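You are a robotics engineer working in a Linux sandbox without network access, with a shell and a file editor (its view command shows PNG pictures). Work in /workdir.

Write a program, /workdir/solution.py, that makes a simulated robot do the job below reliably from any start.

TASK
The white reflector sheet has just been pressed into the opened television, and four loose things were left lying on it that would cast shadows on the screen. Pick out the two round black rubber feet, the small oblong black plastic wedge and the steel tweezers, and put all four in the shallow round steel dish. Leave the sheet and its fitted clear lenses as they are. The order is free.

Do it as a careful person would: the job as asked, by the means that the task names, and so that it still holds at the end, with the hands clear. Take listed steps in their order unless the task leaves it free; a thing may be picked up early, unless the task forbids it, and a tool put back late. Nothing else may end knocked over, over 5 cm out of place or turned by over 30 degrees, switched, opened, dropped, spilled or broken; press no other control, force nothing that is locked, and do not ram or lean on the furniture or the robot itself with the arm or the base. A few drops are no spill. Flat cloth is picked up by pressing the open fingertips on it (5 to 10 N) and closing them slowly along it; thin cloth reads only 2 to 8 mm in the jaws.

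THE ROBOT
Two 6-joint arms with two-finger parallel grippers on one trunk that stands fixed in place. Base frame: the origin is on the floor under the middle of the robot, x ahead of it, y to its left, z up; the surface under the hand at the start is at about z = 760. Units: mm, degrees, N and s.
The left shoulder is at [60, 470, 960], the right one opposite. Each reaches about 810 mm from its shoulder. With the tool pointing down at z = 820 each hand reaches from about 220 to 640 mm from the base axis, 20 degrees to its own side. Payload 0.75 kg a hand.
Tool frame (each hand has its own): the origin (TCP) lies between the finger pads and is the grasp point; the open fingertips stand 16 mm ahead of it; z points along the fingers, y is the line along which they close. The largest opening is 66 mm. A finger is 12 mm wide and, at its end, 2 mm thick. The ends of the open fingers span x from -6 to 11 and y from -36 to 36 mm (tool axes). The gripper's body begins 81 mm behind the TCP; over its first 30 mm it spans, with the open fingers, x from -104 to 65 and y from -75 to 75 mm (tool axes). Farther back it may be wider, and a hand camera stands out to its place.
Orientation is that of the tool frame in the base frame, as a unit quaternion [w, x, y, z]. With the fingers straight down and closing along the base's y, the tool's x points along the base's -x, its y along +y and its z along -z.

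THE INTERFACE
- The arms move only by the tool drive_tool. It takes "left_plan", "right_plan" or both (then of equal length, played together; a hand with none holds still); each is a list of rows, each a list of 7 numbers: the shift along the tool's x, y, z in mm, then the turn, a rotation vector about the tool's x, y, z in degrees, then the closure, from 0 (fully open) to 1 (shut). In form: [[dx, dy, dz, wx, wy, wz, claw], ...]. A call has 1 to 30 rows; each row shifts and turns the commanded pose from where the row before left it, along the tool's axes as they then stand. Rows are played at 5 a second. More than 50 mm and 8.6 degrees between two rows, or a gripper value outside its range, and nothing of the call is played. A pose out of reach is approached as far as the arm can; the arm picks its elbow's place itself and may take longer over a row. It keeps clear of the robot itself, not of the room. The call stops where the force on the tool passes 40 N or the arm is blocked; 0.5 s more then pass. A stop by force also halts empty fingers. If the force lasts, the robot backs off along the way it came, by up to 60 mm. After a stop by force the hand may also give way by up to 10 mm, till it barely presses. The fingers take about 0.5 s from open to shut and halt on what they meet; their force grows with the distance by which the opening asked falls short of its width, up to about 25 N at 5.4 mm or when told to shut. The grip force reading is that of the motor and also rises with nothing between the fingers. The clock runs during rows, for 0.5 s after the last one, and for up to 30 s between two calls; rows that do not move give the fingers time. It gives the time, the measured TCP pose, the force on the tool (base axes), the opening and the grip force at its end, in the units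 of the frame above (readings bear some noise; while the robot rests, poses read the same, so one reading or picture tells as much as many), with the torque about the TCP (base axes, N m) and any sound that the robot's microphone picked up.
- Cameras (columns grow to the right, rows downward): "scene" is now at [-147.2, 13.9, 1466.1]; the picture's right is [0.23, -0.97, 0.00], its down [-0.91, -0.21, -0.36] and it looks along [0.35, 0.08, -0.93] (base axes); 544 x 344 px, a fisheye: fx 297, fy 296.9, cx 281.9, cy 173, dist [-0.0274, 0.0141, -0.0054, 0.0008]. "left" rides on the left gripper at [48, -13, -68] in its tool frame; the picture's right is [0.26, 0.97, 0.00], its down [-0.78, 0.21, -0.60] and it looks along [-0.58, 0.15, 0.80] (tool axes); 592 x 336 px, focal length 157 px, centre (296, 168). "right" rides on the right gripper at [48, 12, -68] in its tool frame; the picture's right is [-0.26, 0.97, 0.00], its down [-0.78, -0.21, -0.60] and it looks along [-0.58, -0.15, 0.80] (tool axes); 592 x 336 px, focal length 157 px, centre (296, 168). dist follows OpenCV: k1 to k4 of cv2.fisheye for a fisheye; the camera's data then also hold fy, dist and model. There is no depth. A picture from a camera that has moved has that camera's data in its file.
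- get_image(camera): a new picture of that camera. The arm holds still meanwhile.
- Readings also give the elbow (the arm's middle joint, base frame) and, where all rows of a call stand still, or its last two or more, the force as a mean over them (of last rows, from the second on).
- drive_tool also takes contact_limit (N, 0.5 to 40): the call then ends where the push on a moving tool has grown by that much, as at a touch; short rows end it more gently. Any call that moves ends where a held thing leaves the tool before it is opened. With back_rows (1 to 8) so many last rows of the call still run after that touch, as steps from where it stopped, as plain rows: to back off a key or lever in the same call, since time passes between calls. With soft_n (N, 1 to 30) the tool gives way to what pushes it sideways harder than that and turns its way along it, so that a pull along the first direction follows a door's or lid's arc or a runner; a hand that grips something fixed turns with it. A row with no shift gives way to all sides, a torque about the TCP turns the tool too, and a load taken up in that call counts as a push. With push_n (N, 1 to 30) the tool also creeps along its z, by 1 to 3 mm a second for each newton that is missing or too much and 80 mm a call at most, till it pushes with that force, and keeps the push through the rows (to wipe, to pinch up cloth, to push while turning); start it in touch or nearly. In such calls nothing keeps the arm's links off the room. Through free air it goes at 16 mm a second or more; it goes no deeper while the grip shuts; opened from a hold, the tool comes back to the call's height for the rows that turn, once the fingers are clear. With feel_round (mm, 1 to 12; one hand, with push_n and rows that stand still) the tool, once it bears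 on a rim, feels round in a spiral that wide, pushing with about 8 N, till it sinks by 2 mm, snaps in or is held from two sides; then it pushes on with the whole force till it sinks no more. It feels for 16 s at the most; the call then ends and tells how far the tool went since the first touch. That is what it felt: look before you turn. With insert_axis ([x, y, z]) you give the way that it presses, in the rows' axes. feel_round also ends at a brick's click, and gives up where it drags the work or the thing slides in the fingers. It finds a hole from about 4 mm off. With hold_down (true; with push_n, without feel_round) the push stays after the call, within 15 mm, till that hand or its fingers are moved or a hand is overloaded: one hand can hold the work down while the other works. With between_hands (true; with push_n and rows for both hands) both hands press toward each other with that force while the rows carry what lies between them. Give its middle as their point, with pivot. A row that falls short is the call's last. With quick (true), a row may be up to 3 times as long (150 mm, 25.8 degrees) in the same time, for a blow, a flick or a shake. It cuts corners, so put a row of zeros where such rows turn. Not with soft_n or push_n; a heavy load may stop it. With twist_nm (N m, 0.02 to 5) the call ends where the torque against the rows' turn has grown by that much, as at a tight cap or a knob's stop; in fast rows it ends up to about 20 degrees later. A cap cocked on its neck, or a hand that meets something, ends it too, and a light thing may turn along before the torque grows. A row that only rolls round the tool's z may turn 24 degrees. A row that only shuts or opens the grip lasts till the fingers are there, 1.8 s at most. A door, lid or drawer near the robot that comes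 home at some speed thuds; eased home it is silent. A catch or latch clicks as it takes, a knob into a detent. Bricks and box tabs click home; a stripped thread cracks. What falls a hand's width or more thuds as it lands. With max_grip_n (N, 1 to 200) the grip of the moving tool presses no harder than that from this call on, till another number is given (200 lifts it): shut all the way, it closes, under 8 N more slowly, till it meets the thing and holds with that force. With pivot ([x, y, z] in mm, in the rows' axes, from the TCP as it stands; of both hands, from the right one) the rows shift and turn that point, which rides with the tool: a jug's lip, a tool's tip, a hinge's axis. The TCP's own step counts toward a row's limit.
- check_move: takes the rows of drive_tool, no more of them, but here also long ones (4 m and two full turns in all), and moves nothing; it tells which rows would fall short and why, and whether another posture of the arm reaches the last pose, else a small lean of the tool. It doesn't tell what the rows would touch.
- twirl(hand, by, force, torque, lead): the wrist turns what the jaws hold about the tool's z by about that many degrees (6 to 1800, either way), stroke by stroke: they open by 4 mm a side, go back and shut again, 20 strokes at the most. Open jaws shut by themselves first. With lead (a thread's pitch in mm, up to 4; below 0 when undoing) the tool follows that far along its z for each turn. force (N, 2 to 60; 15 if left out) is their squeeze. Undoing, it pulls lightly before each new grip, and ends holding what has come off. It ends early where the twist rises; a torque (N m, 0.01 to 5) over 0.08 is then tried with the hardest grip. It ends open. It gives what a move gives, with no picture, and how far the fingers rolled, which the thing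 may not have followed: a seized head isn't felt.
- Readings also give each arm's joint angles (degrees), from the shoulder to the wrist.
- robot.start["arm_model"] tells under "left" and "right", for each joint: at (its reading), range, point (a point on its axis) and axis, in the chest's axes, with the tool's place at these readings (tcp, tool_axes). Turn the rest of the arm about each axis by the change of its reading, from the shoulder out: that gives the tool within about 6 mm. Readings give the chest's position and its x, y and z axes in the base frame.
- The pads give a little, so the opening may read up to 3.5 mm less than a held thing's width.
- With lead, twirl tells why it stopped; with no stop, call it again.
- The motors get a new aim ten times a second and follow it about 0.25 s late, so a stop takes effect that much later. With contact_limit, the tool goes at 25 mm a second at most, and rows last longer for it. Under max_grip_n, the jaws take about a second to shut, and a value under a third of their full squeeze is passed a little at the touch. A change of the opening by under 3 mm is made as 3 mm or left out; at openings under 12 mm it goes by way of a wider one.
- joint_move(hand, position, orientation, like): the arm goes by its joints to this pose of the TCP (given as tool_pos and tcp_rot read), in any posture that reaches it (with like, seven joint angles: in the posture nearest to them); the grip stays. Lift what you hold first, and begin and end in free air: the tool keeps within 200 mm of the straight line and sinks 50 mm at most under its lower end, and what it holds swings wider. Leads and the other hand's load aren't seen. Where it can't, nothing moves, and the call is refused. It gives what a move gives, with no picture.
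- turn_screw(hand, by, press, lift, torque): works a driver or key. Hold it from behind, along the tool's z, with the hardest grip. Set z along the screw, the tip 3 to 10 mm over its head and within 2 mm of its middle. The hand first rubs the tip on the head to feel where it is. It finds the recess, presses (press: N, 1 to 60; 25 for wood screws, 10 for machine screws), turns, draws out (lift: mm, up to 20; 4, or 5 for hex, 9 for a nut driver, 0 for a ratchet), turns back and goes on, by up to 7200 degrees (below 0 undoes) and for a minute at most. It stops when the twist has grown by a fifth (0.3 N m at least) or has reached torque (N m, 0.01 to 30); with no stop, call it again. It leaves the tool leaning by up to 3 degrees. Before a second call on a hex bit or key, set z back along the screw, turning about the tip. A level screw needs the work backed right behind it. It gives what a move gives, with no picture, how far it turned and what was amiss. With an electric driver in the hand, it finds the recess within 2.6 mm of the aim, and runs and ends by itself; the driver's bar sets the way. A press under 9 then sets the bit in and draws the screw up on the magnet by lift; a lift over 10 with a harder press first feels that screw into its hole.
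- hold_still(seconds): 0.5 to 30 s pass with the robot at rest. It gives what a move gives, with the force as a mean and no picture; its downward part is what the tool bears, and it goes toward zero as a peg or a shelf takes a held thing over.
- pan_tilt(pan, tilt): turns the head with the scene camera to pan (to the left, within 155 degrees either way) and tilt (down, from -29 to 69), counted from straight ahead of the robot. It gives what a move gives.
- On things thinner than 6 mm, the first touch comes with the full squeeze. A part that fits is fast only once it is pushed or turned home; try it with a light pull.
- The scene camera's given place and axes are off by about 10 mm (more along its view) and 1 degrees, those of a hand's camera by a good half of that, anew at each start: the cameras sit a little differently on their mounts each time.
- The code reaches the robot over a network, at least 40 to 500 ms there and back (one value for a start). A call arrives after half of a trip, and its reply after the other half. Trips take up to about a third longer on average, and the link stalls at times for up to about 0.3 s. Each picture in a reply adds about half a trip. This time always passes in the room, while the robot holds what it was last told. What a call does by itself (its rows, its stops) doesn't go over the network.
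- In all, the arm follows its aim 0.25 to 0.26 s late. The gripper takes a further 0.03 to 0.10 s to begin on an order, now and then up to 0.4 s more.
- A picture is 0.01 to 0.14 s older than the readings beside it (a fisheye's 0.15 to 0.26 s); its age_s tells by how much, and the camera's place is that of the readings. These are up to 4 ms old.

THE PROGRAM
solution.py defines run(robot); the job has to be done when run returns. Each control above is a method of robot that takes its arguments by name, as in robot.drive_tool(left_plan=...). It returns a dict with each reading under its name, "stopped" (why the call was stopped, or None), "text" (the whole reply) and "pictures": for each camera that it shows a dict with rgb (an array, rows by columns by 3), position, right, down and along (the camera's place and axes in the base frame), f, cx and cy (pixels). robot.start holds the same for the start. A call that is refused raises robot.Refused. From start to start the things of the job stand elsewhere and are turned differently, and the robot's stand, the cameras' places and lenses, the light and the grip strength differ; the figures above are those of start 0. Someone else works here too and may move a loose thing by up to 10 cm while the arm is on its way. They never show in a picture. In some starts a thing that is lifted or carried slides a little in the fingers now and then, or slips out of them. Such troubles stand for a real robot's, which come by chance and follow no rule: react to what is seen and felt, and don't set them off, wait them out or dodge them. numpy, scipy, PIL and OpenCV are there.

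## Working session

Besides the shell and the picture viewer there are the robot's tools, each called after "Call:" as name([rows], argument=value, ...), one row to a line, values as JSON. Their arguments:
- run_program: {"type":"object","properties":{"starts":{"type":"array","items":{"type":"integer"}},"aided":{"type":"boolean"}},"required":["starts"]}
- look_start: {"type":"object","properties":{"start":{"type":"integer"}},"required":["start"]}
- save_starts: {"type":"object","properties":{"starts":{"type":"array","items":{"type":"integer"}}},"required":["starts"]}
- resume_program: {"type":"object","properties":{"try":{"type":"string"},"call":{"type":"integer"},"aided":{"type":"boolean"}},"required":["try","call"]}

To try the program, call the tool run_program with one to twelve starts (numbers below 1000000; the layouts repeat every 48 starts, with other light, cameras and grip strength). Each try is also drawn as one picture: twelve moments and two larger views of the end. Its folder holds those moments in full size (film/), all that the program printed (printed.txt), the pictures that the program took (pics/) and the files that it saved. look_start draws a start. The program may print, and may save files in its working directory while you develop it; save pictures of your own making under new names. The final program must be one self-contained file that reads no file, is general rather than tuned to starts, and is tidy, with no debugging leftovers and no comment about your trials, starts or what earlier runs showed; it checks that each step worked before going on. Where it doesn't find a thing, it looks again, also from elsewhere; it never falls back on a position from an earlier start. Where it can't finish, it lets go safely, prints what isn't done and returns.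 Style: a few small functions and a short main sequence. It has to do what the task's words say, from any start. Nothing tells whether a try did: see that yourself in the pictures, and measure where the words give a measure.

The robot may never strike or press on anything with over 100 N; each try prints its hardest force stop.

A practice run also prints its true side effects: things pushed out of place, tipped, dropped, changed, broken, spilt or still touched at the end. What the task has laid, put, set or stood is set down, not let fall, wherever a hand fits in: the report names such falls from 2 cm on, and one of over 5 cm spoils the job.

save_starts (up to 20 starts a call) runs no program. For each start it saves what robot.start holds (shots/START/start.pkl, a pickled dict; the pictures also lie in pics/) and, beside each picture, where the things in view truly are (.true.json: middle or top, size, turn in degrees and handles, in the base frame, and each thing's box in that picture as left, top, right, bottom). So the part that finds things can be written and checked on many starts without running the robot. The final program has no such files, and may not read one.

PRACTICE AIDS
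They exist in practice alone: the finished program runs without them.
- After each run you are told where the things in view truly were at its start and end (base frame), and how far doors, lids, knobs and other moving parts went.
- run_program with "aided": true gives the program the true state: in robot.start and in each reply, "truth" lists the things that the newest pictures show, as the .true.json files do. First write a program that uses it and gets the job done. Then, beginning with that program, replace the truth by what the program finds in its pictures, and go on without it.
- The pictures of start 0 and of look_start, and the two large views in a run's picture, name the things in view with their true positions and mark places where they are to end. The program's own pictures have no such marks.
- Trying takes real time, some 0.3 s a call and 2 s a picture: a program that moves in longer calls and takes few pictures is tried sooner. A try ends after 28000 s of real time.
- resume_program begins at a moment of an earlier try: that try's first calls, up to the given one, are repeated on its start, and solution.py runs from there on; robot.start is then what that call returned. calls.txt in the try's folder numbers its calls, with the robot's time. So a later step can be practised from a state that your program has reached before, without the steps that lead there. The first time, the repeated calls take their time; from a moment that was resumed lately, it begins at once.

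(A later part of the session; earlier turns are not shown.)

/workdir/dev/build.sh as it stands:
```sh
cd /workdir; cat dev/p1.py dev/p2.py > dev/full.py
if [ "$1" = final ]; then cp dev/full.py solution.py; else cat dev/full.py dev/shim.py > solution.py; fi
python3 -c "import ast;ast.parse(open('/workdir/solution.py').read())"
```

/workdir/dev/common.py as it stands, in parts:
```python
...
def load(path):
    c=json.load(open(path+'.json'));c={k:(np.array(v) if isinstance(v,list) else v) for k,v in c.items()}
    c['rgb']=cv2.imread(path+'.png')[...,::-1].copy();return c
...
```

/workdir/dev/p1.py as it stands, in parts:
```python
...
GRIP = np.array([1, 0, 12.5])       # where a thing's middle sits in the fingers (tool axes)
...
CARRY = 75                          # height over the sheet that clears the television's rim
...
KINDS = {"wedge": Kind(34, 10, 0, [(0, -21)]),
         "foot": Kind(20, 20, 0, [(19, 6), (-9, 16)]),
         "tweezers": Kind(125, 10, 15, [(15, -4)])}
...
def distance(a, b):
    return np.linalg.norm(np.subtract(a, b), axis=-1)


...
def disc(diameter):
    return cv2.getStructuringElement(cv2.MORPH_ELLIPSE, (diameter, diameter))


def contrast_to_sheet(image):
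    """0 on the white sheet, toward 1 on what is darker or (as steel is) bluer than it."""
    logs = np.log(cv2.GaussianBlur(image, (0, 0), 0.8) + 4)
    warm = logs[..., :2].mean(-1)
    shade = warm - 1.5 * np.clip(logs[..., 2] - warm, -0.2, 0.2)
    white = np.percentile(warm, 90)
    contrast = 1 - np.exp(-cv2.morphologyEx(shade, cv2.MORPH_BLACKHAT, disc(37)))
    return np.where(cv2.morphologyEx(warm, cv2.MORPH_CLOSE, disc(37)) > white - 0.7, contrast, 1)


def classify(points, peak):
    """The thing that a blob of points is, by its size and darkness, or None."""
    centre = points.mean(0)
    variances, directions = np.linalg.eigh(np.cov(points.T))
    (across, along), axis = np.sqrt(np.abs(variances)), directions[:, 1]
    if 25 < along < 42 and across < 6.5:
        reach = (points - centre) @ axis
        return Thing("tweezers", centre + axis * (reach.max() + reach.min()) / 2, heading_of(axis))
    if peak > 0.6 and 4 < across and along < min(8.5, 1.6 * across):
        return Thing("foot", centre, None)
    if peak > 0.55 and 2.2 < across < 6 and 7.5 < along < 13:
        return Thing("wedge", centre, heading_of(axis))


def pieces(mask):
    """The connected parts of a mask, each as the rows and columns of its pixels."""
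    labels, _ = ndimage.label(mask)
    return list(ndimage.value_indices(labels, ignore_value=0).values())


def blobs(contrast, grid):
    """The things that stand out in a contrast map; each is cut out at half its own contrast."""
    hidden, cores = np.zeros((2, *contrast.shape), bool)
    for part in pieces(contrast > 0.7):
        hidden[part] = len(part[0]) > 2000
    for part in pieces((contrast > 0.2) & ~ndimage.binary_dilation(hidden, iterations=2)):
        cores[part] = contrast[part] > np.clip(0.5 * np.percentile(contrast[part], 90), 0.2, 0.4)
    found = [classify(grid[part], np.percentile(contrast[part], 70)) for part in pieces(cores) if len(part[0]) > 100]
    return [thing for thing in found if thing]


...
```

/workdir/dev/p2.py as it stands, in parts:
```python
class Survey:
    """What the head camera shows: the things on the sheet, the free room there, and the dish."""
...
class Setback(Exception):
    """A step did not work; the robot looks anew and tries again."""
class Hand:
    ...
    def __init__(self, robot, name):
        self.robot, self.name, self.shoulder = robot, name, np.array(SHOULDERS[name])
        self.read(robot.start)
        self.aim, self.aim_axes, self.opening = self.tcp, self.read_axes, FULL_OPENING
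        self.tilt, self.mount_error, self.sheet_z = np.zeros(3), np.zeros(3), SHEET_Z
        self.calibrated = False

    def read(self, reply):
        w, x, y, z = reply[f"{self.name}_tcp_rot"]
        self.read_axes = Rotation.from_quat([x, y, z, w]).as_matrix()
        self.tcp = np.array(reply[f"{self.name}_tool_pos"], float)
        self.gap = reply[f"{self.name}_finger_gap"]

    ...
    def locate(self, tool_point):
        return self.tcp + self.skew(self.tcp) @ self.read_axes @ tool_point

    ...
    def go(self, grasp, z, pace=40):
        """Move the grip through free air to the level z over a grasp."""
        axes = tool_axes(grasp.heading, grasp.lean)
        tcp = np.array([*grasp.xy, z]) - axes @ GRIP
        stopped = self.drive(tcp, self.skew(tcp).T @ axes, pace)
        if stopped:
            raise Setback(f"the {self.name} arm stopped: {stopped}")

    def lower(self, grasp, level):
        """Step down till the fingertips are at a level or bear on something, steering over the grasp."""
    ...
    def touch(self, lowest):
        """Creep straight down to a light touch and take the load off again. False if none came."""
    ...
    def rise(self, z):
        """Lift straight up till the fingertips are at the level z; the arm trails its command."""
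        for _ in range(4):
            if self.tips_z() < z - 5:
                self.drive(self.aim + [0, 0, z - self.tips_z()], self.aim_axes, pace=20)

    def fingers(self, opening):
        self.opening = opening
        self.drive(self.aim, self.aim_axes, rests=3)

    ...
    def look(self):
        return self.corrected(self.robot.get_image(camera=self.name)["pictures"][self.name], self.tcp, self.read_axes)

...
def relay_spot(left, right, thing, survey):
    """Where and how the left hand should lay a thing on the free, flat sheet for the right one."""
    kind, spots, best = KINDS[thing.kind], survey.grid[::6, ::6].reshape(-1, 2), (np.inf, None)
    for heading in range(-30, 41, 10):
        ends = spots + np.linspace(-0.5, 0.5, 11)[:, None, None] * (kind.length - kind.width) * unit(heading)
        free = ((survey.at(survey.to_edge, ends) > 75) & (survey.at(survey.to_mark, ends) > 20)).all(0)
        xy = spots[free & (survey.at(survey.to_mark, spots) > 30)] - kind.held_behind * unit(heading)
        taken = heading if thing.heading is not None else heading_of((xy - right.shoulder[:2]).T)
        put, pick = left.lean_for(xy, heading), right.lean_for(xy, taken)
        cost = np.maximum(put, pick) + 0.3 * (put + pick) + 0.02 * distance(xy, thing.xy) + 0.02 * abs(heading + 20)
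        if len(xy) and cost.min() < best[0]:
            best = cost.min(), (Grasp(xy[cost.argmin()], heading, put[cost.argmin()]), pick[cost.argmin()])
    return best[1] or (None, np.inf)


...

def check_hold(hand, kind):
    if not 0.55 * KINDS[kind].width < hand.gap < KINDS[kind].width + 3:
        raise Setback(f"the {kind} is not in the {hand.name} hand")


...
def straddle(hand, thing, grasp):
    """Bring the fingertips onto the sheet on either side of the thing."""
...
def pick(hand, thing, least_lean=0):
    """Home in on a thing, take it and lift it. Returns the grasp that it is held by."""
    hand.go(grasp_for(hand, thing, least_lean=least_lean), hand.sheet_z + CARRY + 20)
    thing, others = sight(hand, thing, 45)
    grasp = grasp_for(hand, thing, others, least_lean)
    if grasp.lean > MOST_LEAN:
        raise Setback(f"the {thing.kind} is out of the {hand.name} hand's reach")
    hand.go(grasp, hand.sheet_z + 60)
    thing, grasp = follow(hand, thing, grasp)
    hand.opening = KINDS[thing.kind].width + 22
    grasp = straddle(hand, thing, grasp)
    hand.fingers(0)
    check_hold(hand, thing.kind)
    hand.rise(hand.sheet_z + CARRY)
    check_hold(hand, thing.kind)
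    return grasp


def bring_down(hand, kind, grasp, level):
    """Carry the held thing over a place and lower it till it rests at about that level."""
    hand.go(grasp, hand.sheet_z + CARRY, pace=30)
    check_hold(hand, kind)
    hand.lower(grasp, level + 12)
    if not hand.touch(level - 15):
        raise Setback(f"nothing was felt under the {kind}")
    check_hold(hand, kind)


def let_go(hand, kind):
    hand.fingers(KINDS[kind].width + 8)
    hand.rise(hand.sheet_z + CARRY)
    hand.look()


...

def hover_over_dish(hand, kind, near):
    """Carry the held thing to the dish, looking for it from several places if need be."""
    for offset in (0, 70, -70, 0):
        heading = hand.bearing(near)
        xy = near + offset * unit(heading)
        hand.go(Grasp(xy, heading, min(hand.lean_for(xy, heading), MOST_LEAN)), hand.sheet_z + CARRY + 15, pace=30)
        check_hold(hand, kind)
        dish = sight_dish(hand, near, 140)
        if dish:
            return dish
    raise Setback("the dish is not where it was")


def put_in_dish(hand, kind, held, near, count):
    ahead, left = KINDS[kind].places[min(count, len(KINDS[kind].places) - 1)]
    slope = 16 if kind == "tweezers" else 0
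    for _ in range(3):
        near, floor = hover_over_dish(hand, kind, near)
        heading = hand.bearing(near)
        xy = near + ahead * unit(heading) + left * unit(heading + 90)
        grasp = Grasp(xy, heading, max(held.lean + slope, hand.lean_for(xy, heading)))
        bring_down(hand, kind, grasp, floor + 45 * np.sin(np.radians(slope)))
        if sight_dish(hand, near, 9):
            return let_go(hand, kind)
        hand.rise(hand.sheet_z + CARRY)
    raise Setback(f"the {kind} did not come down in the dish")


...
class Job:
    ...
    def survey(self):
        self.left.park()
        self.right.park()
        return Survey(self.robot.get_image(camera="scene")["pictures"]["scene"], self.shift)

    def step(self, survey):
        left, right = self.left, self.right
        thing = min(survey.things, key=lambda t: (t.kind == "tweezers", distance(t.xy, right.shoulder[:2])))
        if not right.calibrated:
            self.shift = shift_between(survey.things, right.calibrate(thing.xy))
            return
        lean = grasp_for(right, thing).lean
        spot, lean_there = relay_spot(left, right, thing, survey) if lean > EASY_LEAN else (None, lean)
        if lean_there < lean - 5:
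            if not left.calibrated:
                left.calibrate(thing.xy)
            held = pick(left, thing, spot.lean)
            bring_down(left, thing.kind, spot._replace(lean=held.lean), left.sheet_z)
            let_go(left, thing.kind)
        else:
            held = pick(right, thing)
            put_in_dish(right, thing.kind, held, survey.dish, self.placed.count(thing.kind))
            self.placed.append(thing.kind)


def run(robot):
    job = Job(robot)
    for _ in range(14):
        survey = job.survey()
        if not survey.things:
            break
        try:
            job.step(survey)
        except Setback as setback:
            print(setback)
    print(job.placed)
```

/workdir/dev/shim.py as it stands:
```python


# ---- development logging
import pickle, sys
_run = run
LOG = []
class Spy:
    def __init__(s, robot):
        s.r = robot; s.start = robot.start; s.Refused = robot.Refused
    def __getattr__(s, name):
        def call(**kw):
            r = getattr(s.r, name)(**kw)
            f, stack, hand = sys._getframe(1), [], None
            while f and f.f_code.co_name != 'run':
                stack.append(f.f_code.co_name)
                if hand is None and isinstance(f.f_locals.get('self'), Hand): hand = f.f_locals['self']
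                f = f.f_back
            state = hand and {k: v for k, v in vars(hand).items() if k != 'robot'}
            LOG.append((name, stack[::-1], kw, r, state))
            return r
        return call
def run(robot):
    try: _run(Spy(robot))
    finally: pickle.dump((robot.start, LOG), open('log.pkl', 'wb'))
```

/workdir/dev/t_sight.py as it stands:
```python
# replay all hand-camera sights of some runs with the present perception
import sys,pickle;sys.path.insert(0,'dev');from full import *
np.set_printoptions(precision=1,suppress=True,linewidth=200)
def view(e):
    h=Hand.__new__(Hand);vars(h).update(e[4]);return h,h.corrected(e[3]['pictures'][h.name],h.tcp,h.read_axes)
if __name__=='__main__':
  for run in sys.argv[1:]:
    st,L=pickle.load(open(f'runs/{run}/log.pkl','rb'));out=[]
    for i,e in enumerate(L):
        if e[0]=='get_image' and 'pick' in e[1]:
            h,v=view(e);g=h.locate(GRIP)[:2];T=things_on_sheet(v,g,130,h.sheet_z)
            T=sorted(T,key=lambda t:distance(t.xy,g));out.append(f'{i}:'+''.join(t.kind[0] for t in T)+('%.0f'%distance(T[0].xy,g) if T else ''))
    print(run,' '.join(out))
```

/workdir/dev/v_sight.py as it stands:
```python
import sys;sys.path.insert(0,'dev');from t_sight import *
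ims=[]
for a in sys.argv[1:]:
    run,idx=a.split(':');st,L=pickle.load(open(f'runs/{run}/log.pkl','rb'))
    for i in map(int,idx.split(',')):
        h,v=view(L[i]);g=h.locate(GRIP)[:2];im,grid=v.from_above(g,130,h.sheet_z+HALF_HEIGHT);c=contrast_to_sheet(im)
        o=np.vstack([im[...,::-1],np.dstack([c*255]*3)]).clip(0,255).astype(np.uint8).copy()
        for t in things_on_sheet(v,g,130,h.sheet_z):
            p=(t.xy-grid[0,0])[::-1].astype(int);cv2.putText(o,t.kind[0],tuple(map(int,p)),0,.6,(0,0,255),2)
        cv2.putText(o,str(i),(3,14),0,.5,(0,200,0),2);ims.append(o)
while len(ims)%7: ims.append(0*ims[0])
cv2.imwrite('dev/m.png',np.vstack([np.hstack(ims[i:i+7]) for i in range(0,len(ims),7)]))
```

View /workdir/dev/m.png

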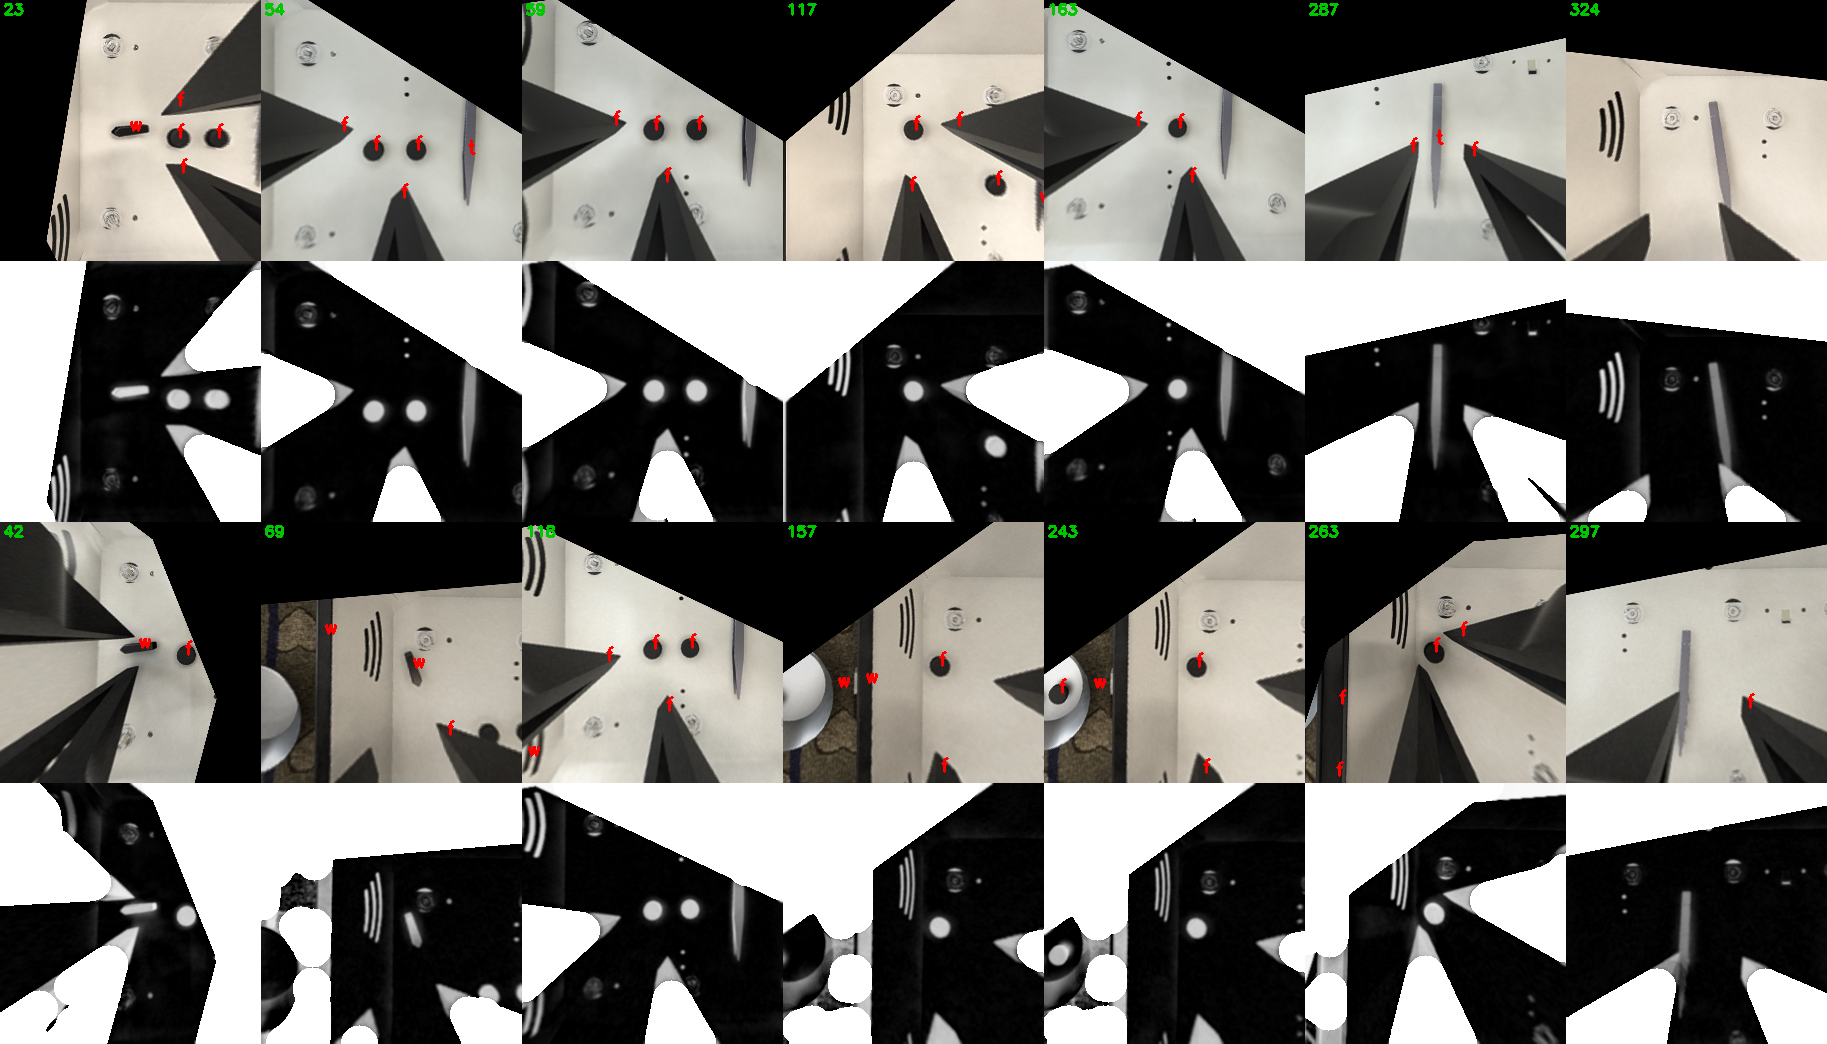

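```bash
cd /workdir; python3 - <<'E'
s=open('dev/p1.py').read()
a=s.index('def contrast_to_sheet');b=s.index('def classify')
s=s[:a]+'''def contrast_to_sheet(image):
    """0 on the white sheet, more on what is darker or (as steel is) bluer; 1 off it and on the fingers."""
    logs = np.log(cv2.GaussianBlur(image, (0, 0), 0.8) + 4)
    warm = logs[..., :2].mean(-1)
    shade = warm - 1.5 * np.clip(logs[..., 2] - warm, -0.2, 0.2)
    dark = warm < np.percentile(warm, 90) - 0.85
    hidden = ndimage.binary_propagation(ndimage.binary_opening(dark, disc(37)), mask=dark, border_value=1)
    contrast = 1 - np.exp(-cv2.morphologyEx(shade, cv2.MORPH_BLACKHAT, disc(37)))
    return np.where(ndimage.binary_dilation(hidden, iterations=2), 1, contrast)


'''+s[b:]
s=s.replace('ndimage.binary_opening(dark, disc(37))','cv2.erode(np.uint8(dark), disc(31))')
s=s.replace('''    hidden, cores = np.zeros((2, *contrast.shape), bool)
    for part in pieces(contrast > 0.7):
        hidden[part] = len(part[0]) > 2000
    for part in pieces((contrast > 0.2) & ~ndimage.binary_dilation(hidden, iterations=2)):
''','''    cores = np.zeros(contrast.shape, bool)
    for part in pieces((contrast > 0.2) & (contrast < 1)):
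''')
s=s.replace('25 < along < 42 and across < 6.5','25 < along < 42 and 1.5 < across < 6.5')
open('dev/p1.py','w').write(s)
E
sh dev/build.sh; python3 dev/t_sight.py 005_start0 005_start1 005_start14;python3 dev/v_sight.py 005_start0:23,54,59,117,163,287,324 005_start14:42,69,118,157,243,263,297
cat > dev/t_scene.py <<'E'
import sys,pickle,json;sys.path.insert(0,'dev');from full import *
np.set_printoptions(precision=0,suppress=True,linewidth=200)
for s in range(24):
    st=pickle.load(open(f'shots/{s}/start.pkl','rb'));S=Survey(st['pictures']['scene'],[0,0])
    tr=[t['centre'] for t in json.load(open(f'shots/{s}/pics/000_scene.true.json'))['things'] if 'dish' in t['name']]
    print(s,''.join(sorted(t.kind[0] for t in S.things)),None if S.dish is None else S.dish-tr[0][:2],end=' | ')
E
python3 dev/t_scene.py
```

```text
005_start0 18:wff28 23:wff0 28:wff1 35:wff5 54:fft27 59:ff2 64:ff3 70:ff22 76:ff2 80:ff2 86:ff6 112:ff22 117:ff0 121:ff1 131:ff2 157:ft22 163:f4 168:f2 178:f2 185:ft20 191:f1 196:f1 205:f2 228:f23 233:f0 237:f1 246:f2 273:t38 277:t40 281:t38 287:t14 292:t15 300:t19 324:t34 328:t32 332:t34
005_start1 17:wff26 23:wff1 28:wff0 34:wff4 60:ff24 66:f0 70:f3 79:f4 104:ft24 110:f1 114:f2 123:f2 140:ft30 145:f0 149:f1 158:f2 165:tf28 170:f2 175:f1 183:f1 190:tf25 196:f1 200:f1 211:f2 218:tf26 224:f1 228:f1 237:f2 244:ft27 250:f1 254:f1 264:f2 271:ft26 276:f0 281:f1 290:f2 297:tf18 303:f0 308:f0 317:f0 339:ft21 345:f1 350:f1 358:f3 365:f22 370:f0 375:f2 384: 391:f19 396:f1 400:f1 411:f0
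005_start14 27:wf38 32:w2 37:wf3 42:wf10 69:w27 74:w2 79:w2 87:w2 112:fft21 118:ff3 122:ff2 133:ff2 157:f30 162:f1 166:f1 175:f4 200:ft24 206:ft0 211:f0 220:f0 243:ff27 249:f1 254:f1 263:f1 289: 293: 297: 301: 305: 309: 313:
0 fftw [-26.   6.] | 1 fftw [-15.  14.] | 2 fftw [-4.  1.] | 3 fftw [1. 3.] | 4 fftw [-8. -3.] | 5 fftw [ 6. -6.] | 6 fftw [-2.  3.] | 7 fftw [-8.  8.] | 8 fftw [16. 13.] | 9 fftw [ 28. -24.] | 10 fftw [ -9. -18.] | 11 fftw [ 41. -16.] | 12 fftw [-24.  11.] | 13 fftw [ 17. -16.] | 14 fftw [-21.   9.] | 15 fftw [ 13. -11.] | 16 fftw [-14.  -3.] | 17 fftw [25.  6.] | 18 fftw [  3. -14.] | 19 fftw [-23.  -3.] | 20 fftw [12.  5.] | 21 fftw [ 47. -22.] | 22 fftw [12. -2.] | 23 fftw [-17. -17.] | 
```

View /workdir/dev/m.png

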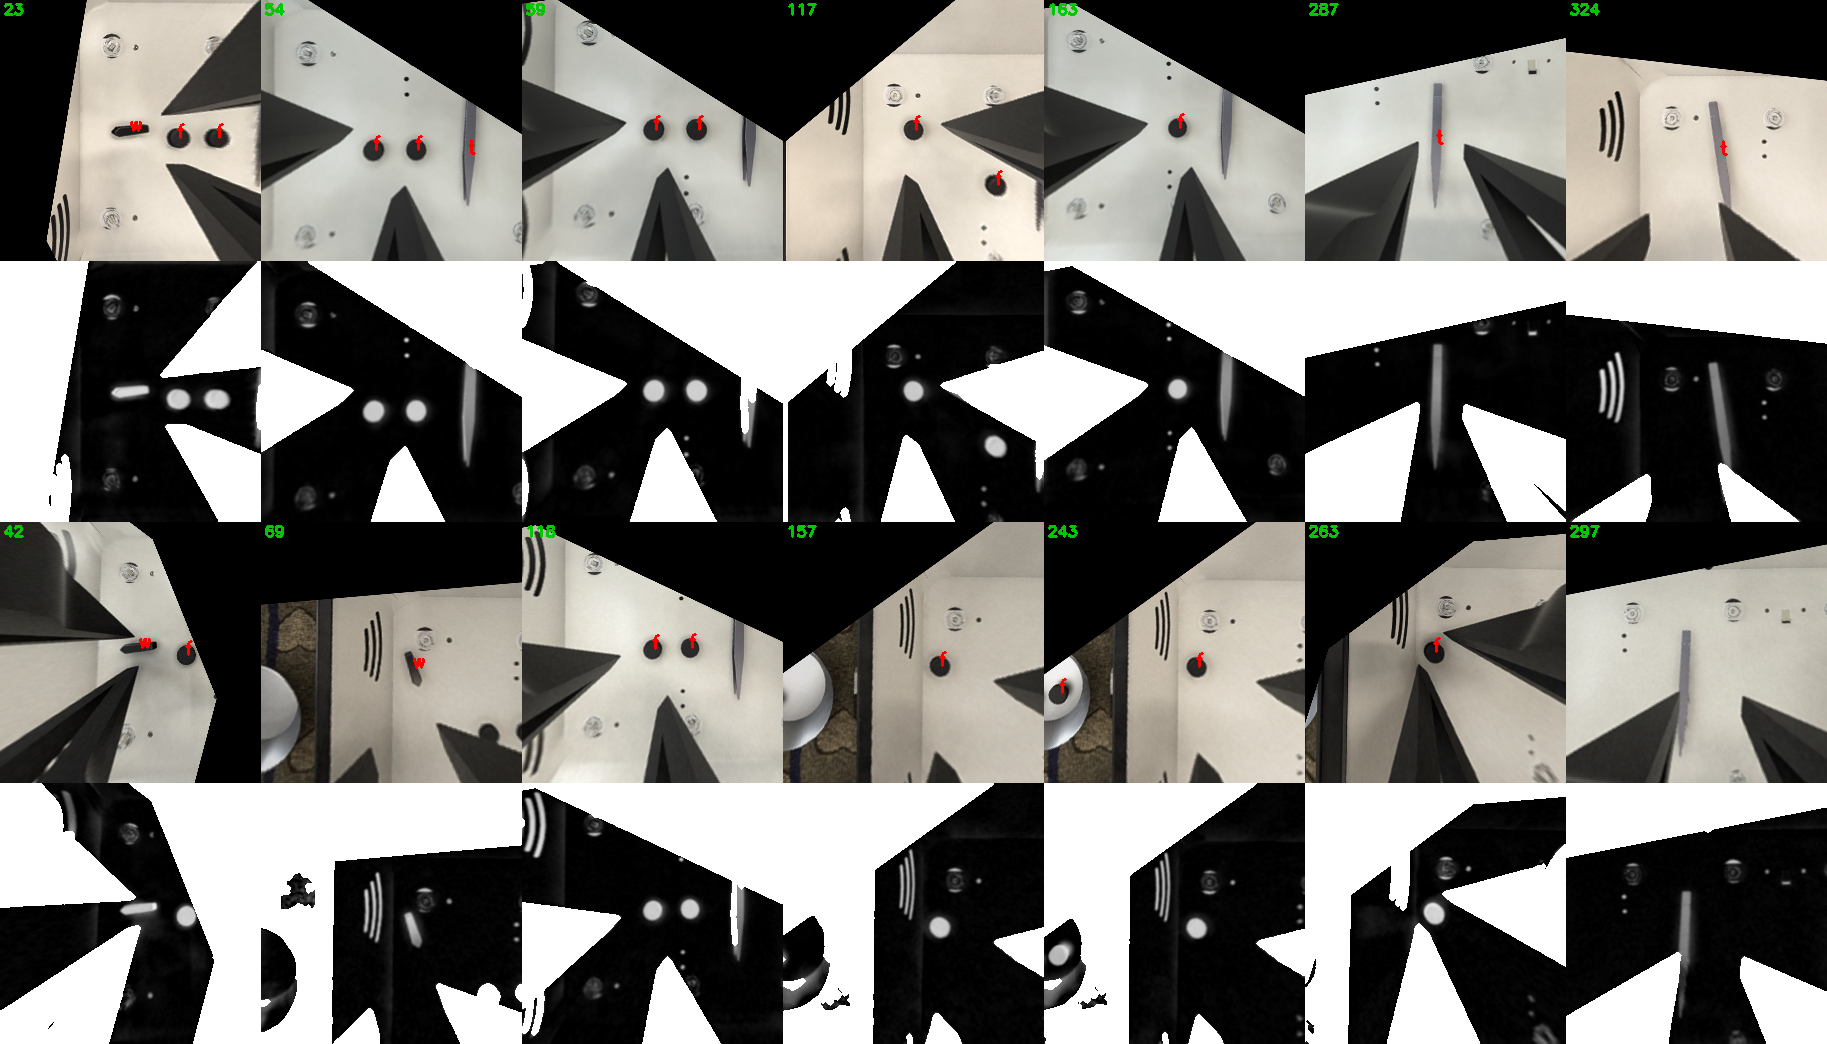

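```bash
cd /workdir; python3 - <<'E'
s=open('dev/p2.py').read()
s=s.replace('ends) > 75)','ends) > 83)')
s=s.replace('''        self.calibrated = False
''','''        self.calibrated, self.held, self.taken = False, None, None
''')
s=s.replace('''def check_hold(hand, kind):
    if not 0.55 * KINDS[kind].width < hand.gap < KINDS[kind].width + 3:
        raise Setback(f"the {kind} is not in the {hand.name} hand")
''','''def check_hold(hand):
    if not 0.5 * KINDS[hand.held].width < hand.gap < KINDS[hand.held].width + 3:
        raise Setback(f"the {hand.held} is not in the {hand.name} hand {hand.gap}")
''')
s=s.replace('''    grasp = straddle(hand, thing, grasp)
    hand.fingers(0)''','''    hand.held, hand.taken = thing.kind, straddle(hand, thing, grasp)
    hand.fingers(0)''')
s=s.replace('''    check_hold(hand, thing.kind)
    return grasp
''','''    check_hold(hand, thing.kind)
''').replace(" Returns the grasp that it is held by.","")
s=s.replace('check_hold(hand, thing.kind)','check_hold(hand)').replace('check_hold(hand, kind)','check_hold(hand)')
s=s.replace('def bring_down(hand, kind, ','def bring_down(hand, ').replace('under the {kind}','under the {hand.held}')
s=s.replace('''def let_go(hand, kind):
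    hand.fingers(KINDS[kind].width + 8)
    hand.rise(hand.sheet_z + CARRY)
    hand.look()
''','''def let_go(hand):
    hand.fingers(hand.gap + 10)
    hand.held = None
    hand.rise(hand.sheet_z + CARRY)
    hand.look()


def put_back(hand):
    """Empty the hand safely: what it still holds goes back to where it was taken."""
    if hand.held and hand.gap > 2:
        if distance(hand.locate(GRIP), [*hand.taken.xy, hand.sheet_z]) > 20:
            hand.rise(hand.sheet_z + CARRY)
            hand.go(hand.taken, hand.sheet_z + CARRY, pace=30)
            hand.lower(hand.taken, hand.sheet_z + 12)
            hand.touch(hand.sheet_z - 15)
        let_go(hand)
    hand.held = None
''')
s=s.replace('def hover_over_dish(hand, kind, near)','def hover_over_dish(hand, near)').replace('hover_over_dish(hand, kind, near)','hover_over_dish(hand, near)')
s=s.replace('''def put_in_dish(hand, kind, held, near, count):
''','''def put_in_dish(hand, near, count):
    kind = hand.held
''').replace('max(held.lean + slope','max(hand.taken.lean + slope').replace('bring_down(hand, kind, ','bring_down(hand, ').replace('let_go(hand, kind)','let_go(hand)')
s=s.replace('held = pick(','pick(').replace('bring_down(left, thing.kind, spot._replace(lean=held.lean)','bring_down(left, spot._replace(lean=left.taken.lean)').replace('let_go(left, thing.kind)','let_go(left)')
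s=s.replace('put_in_dish(right, thing.kind, held, survey.dish','put_in_dish(right, survey.dish')
s=s.replace('''            print(setback)
''','''            print(setback)
            put_back(job.left)
            put_back(job.right)
''')
open('dev/p2.py','w').write(s)
E
sh dev/build.sh
```

```text
(no output)
```

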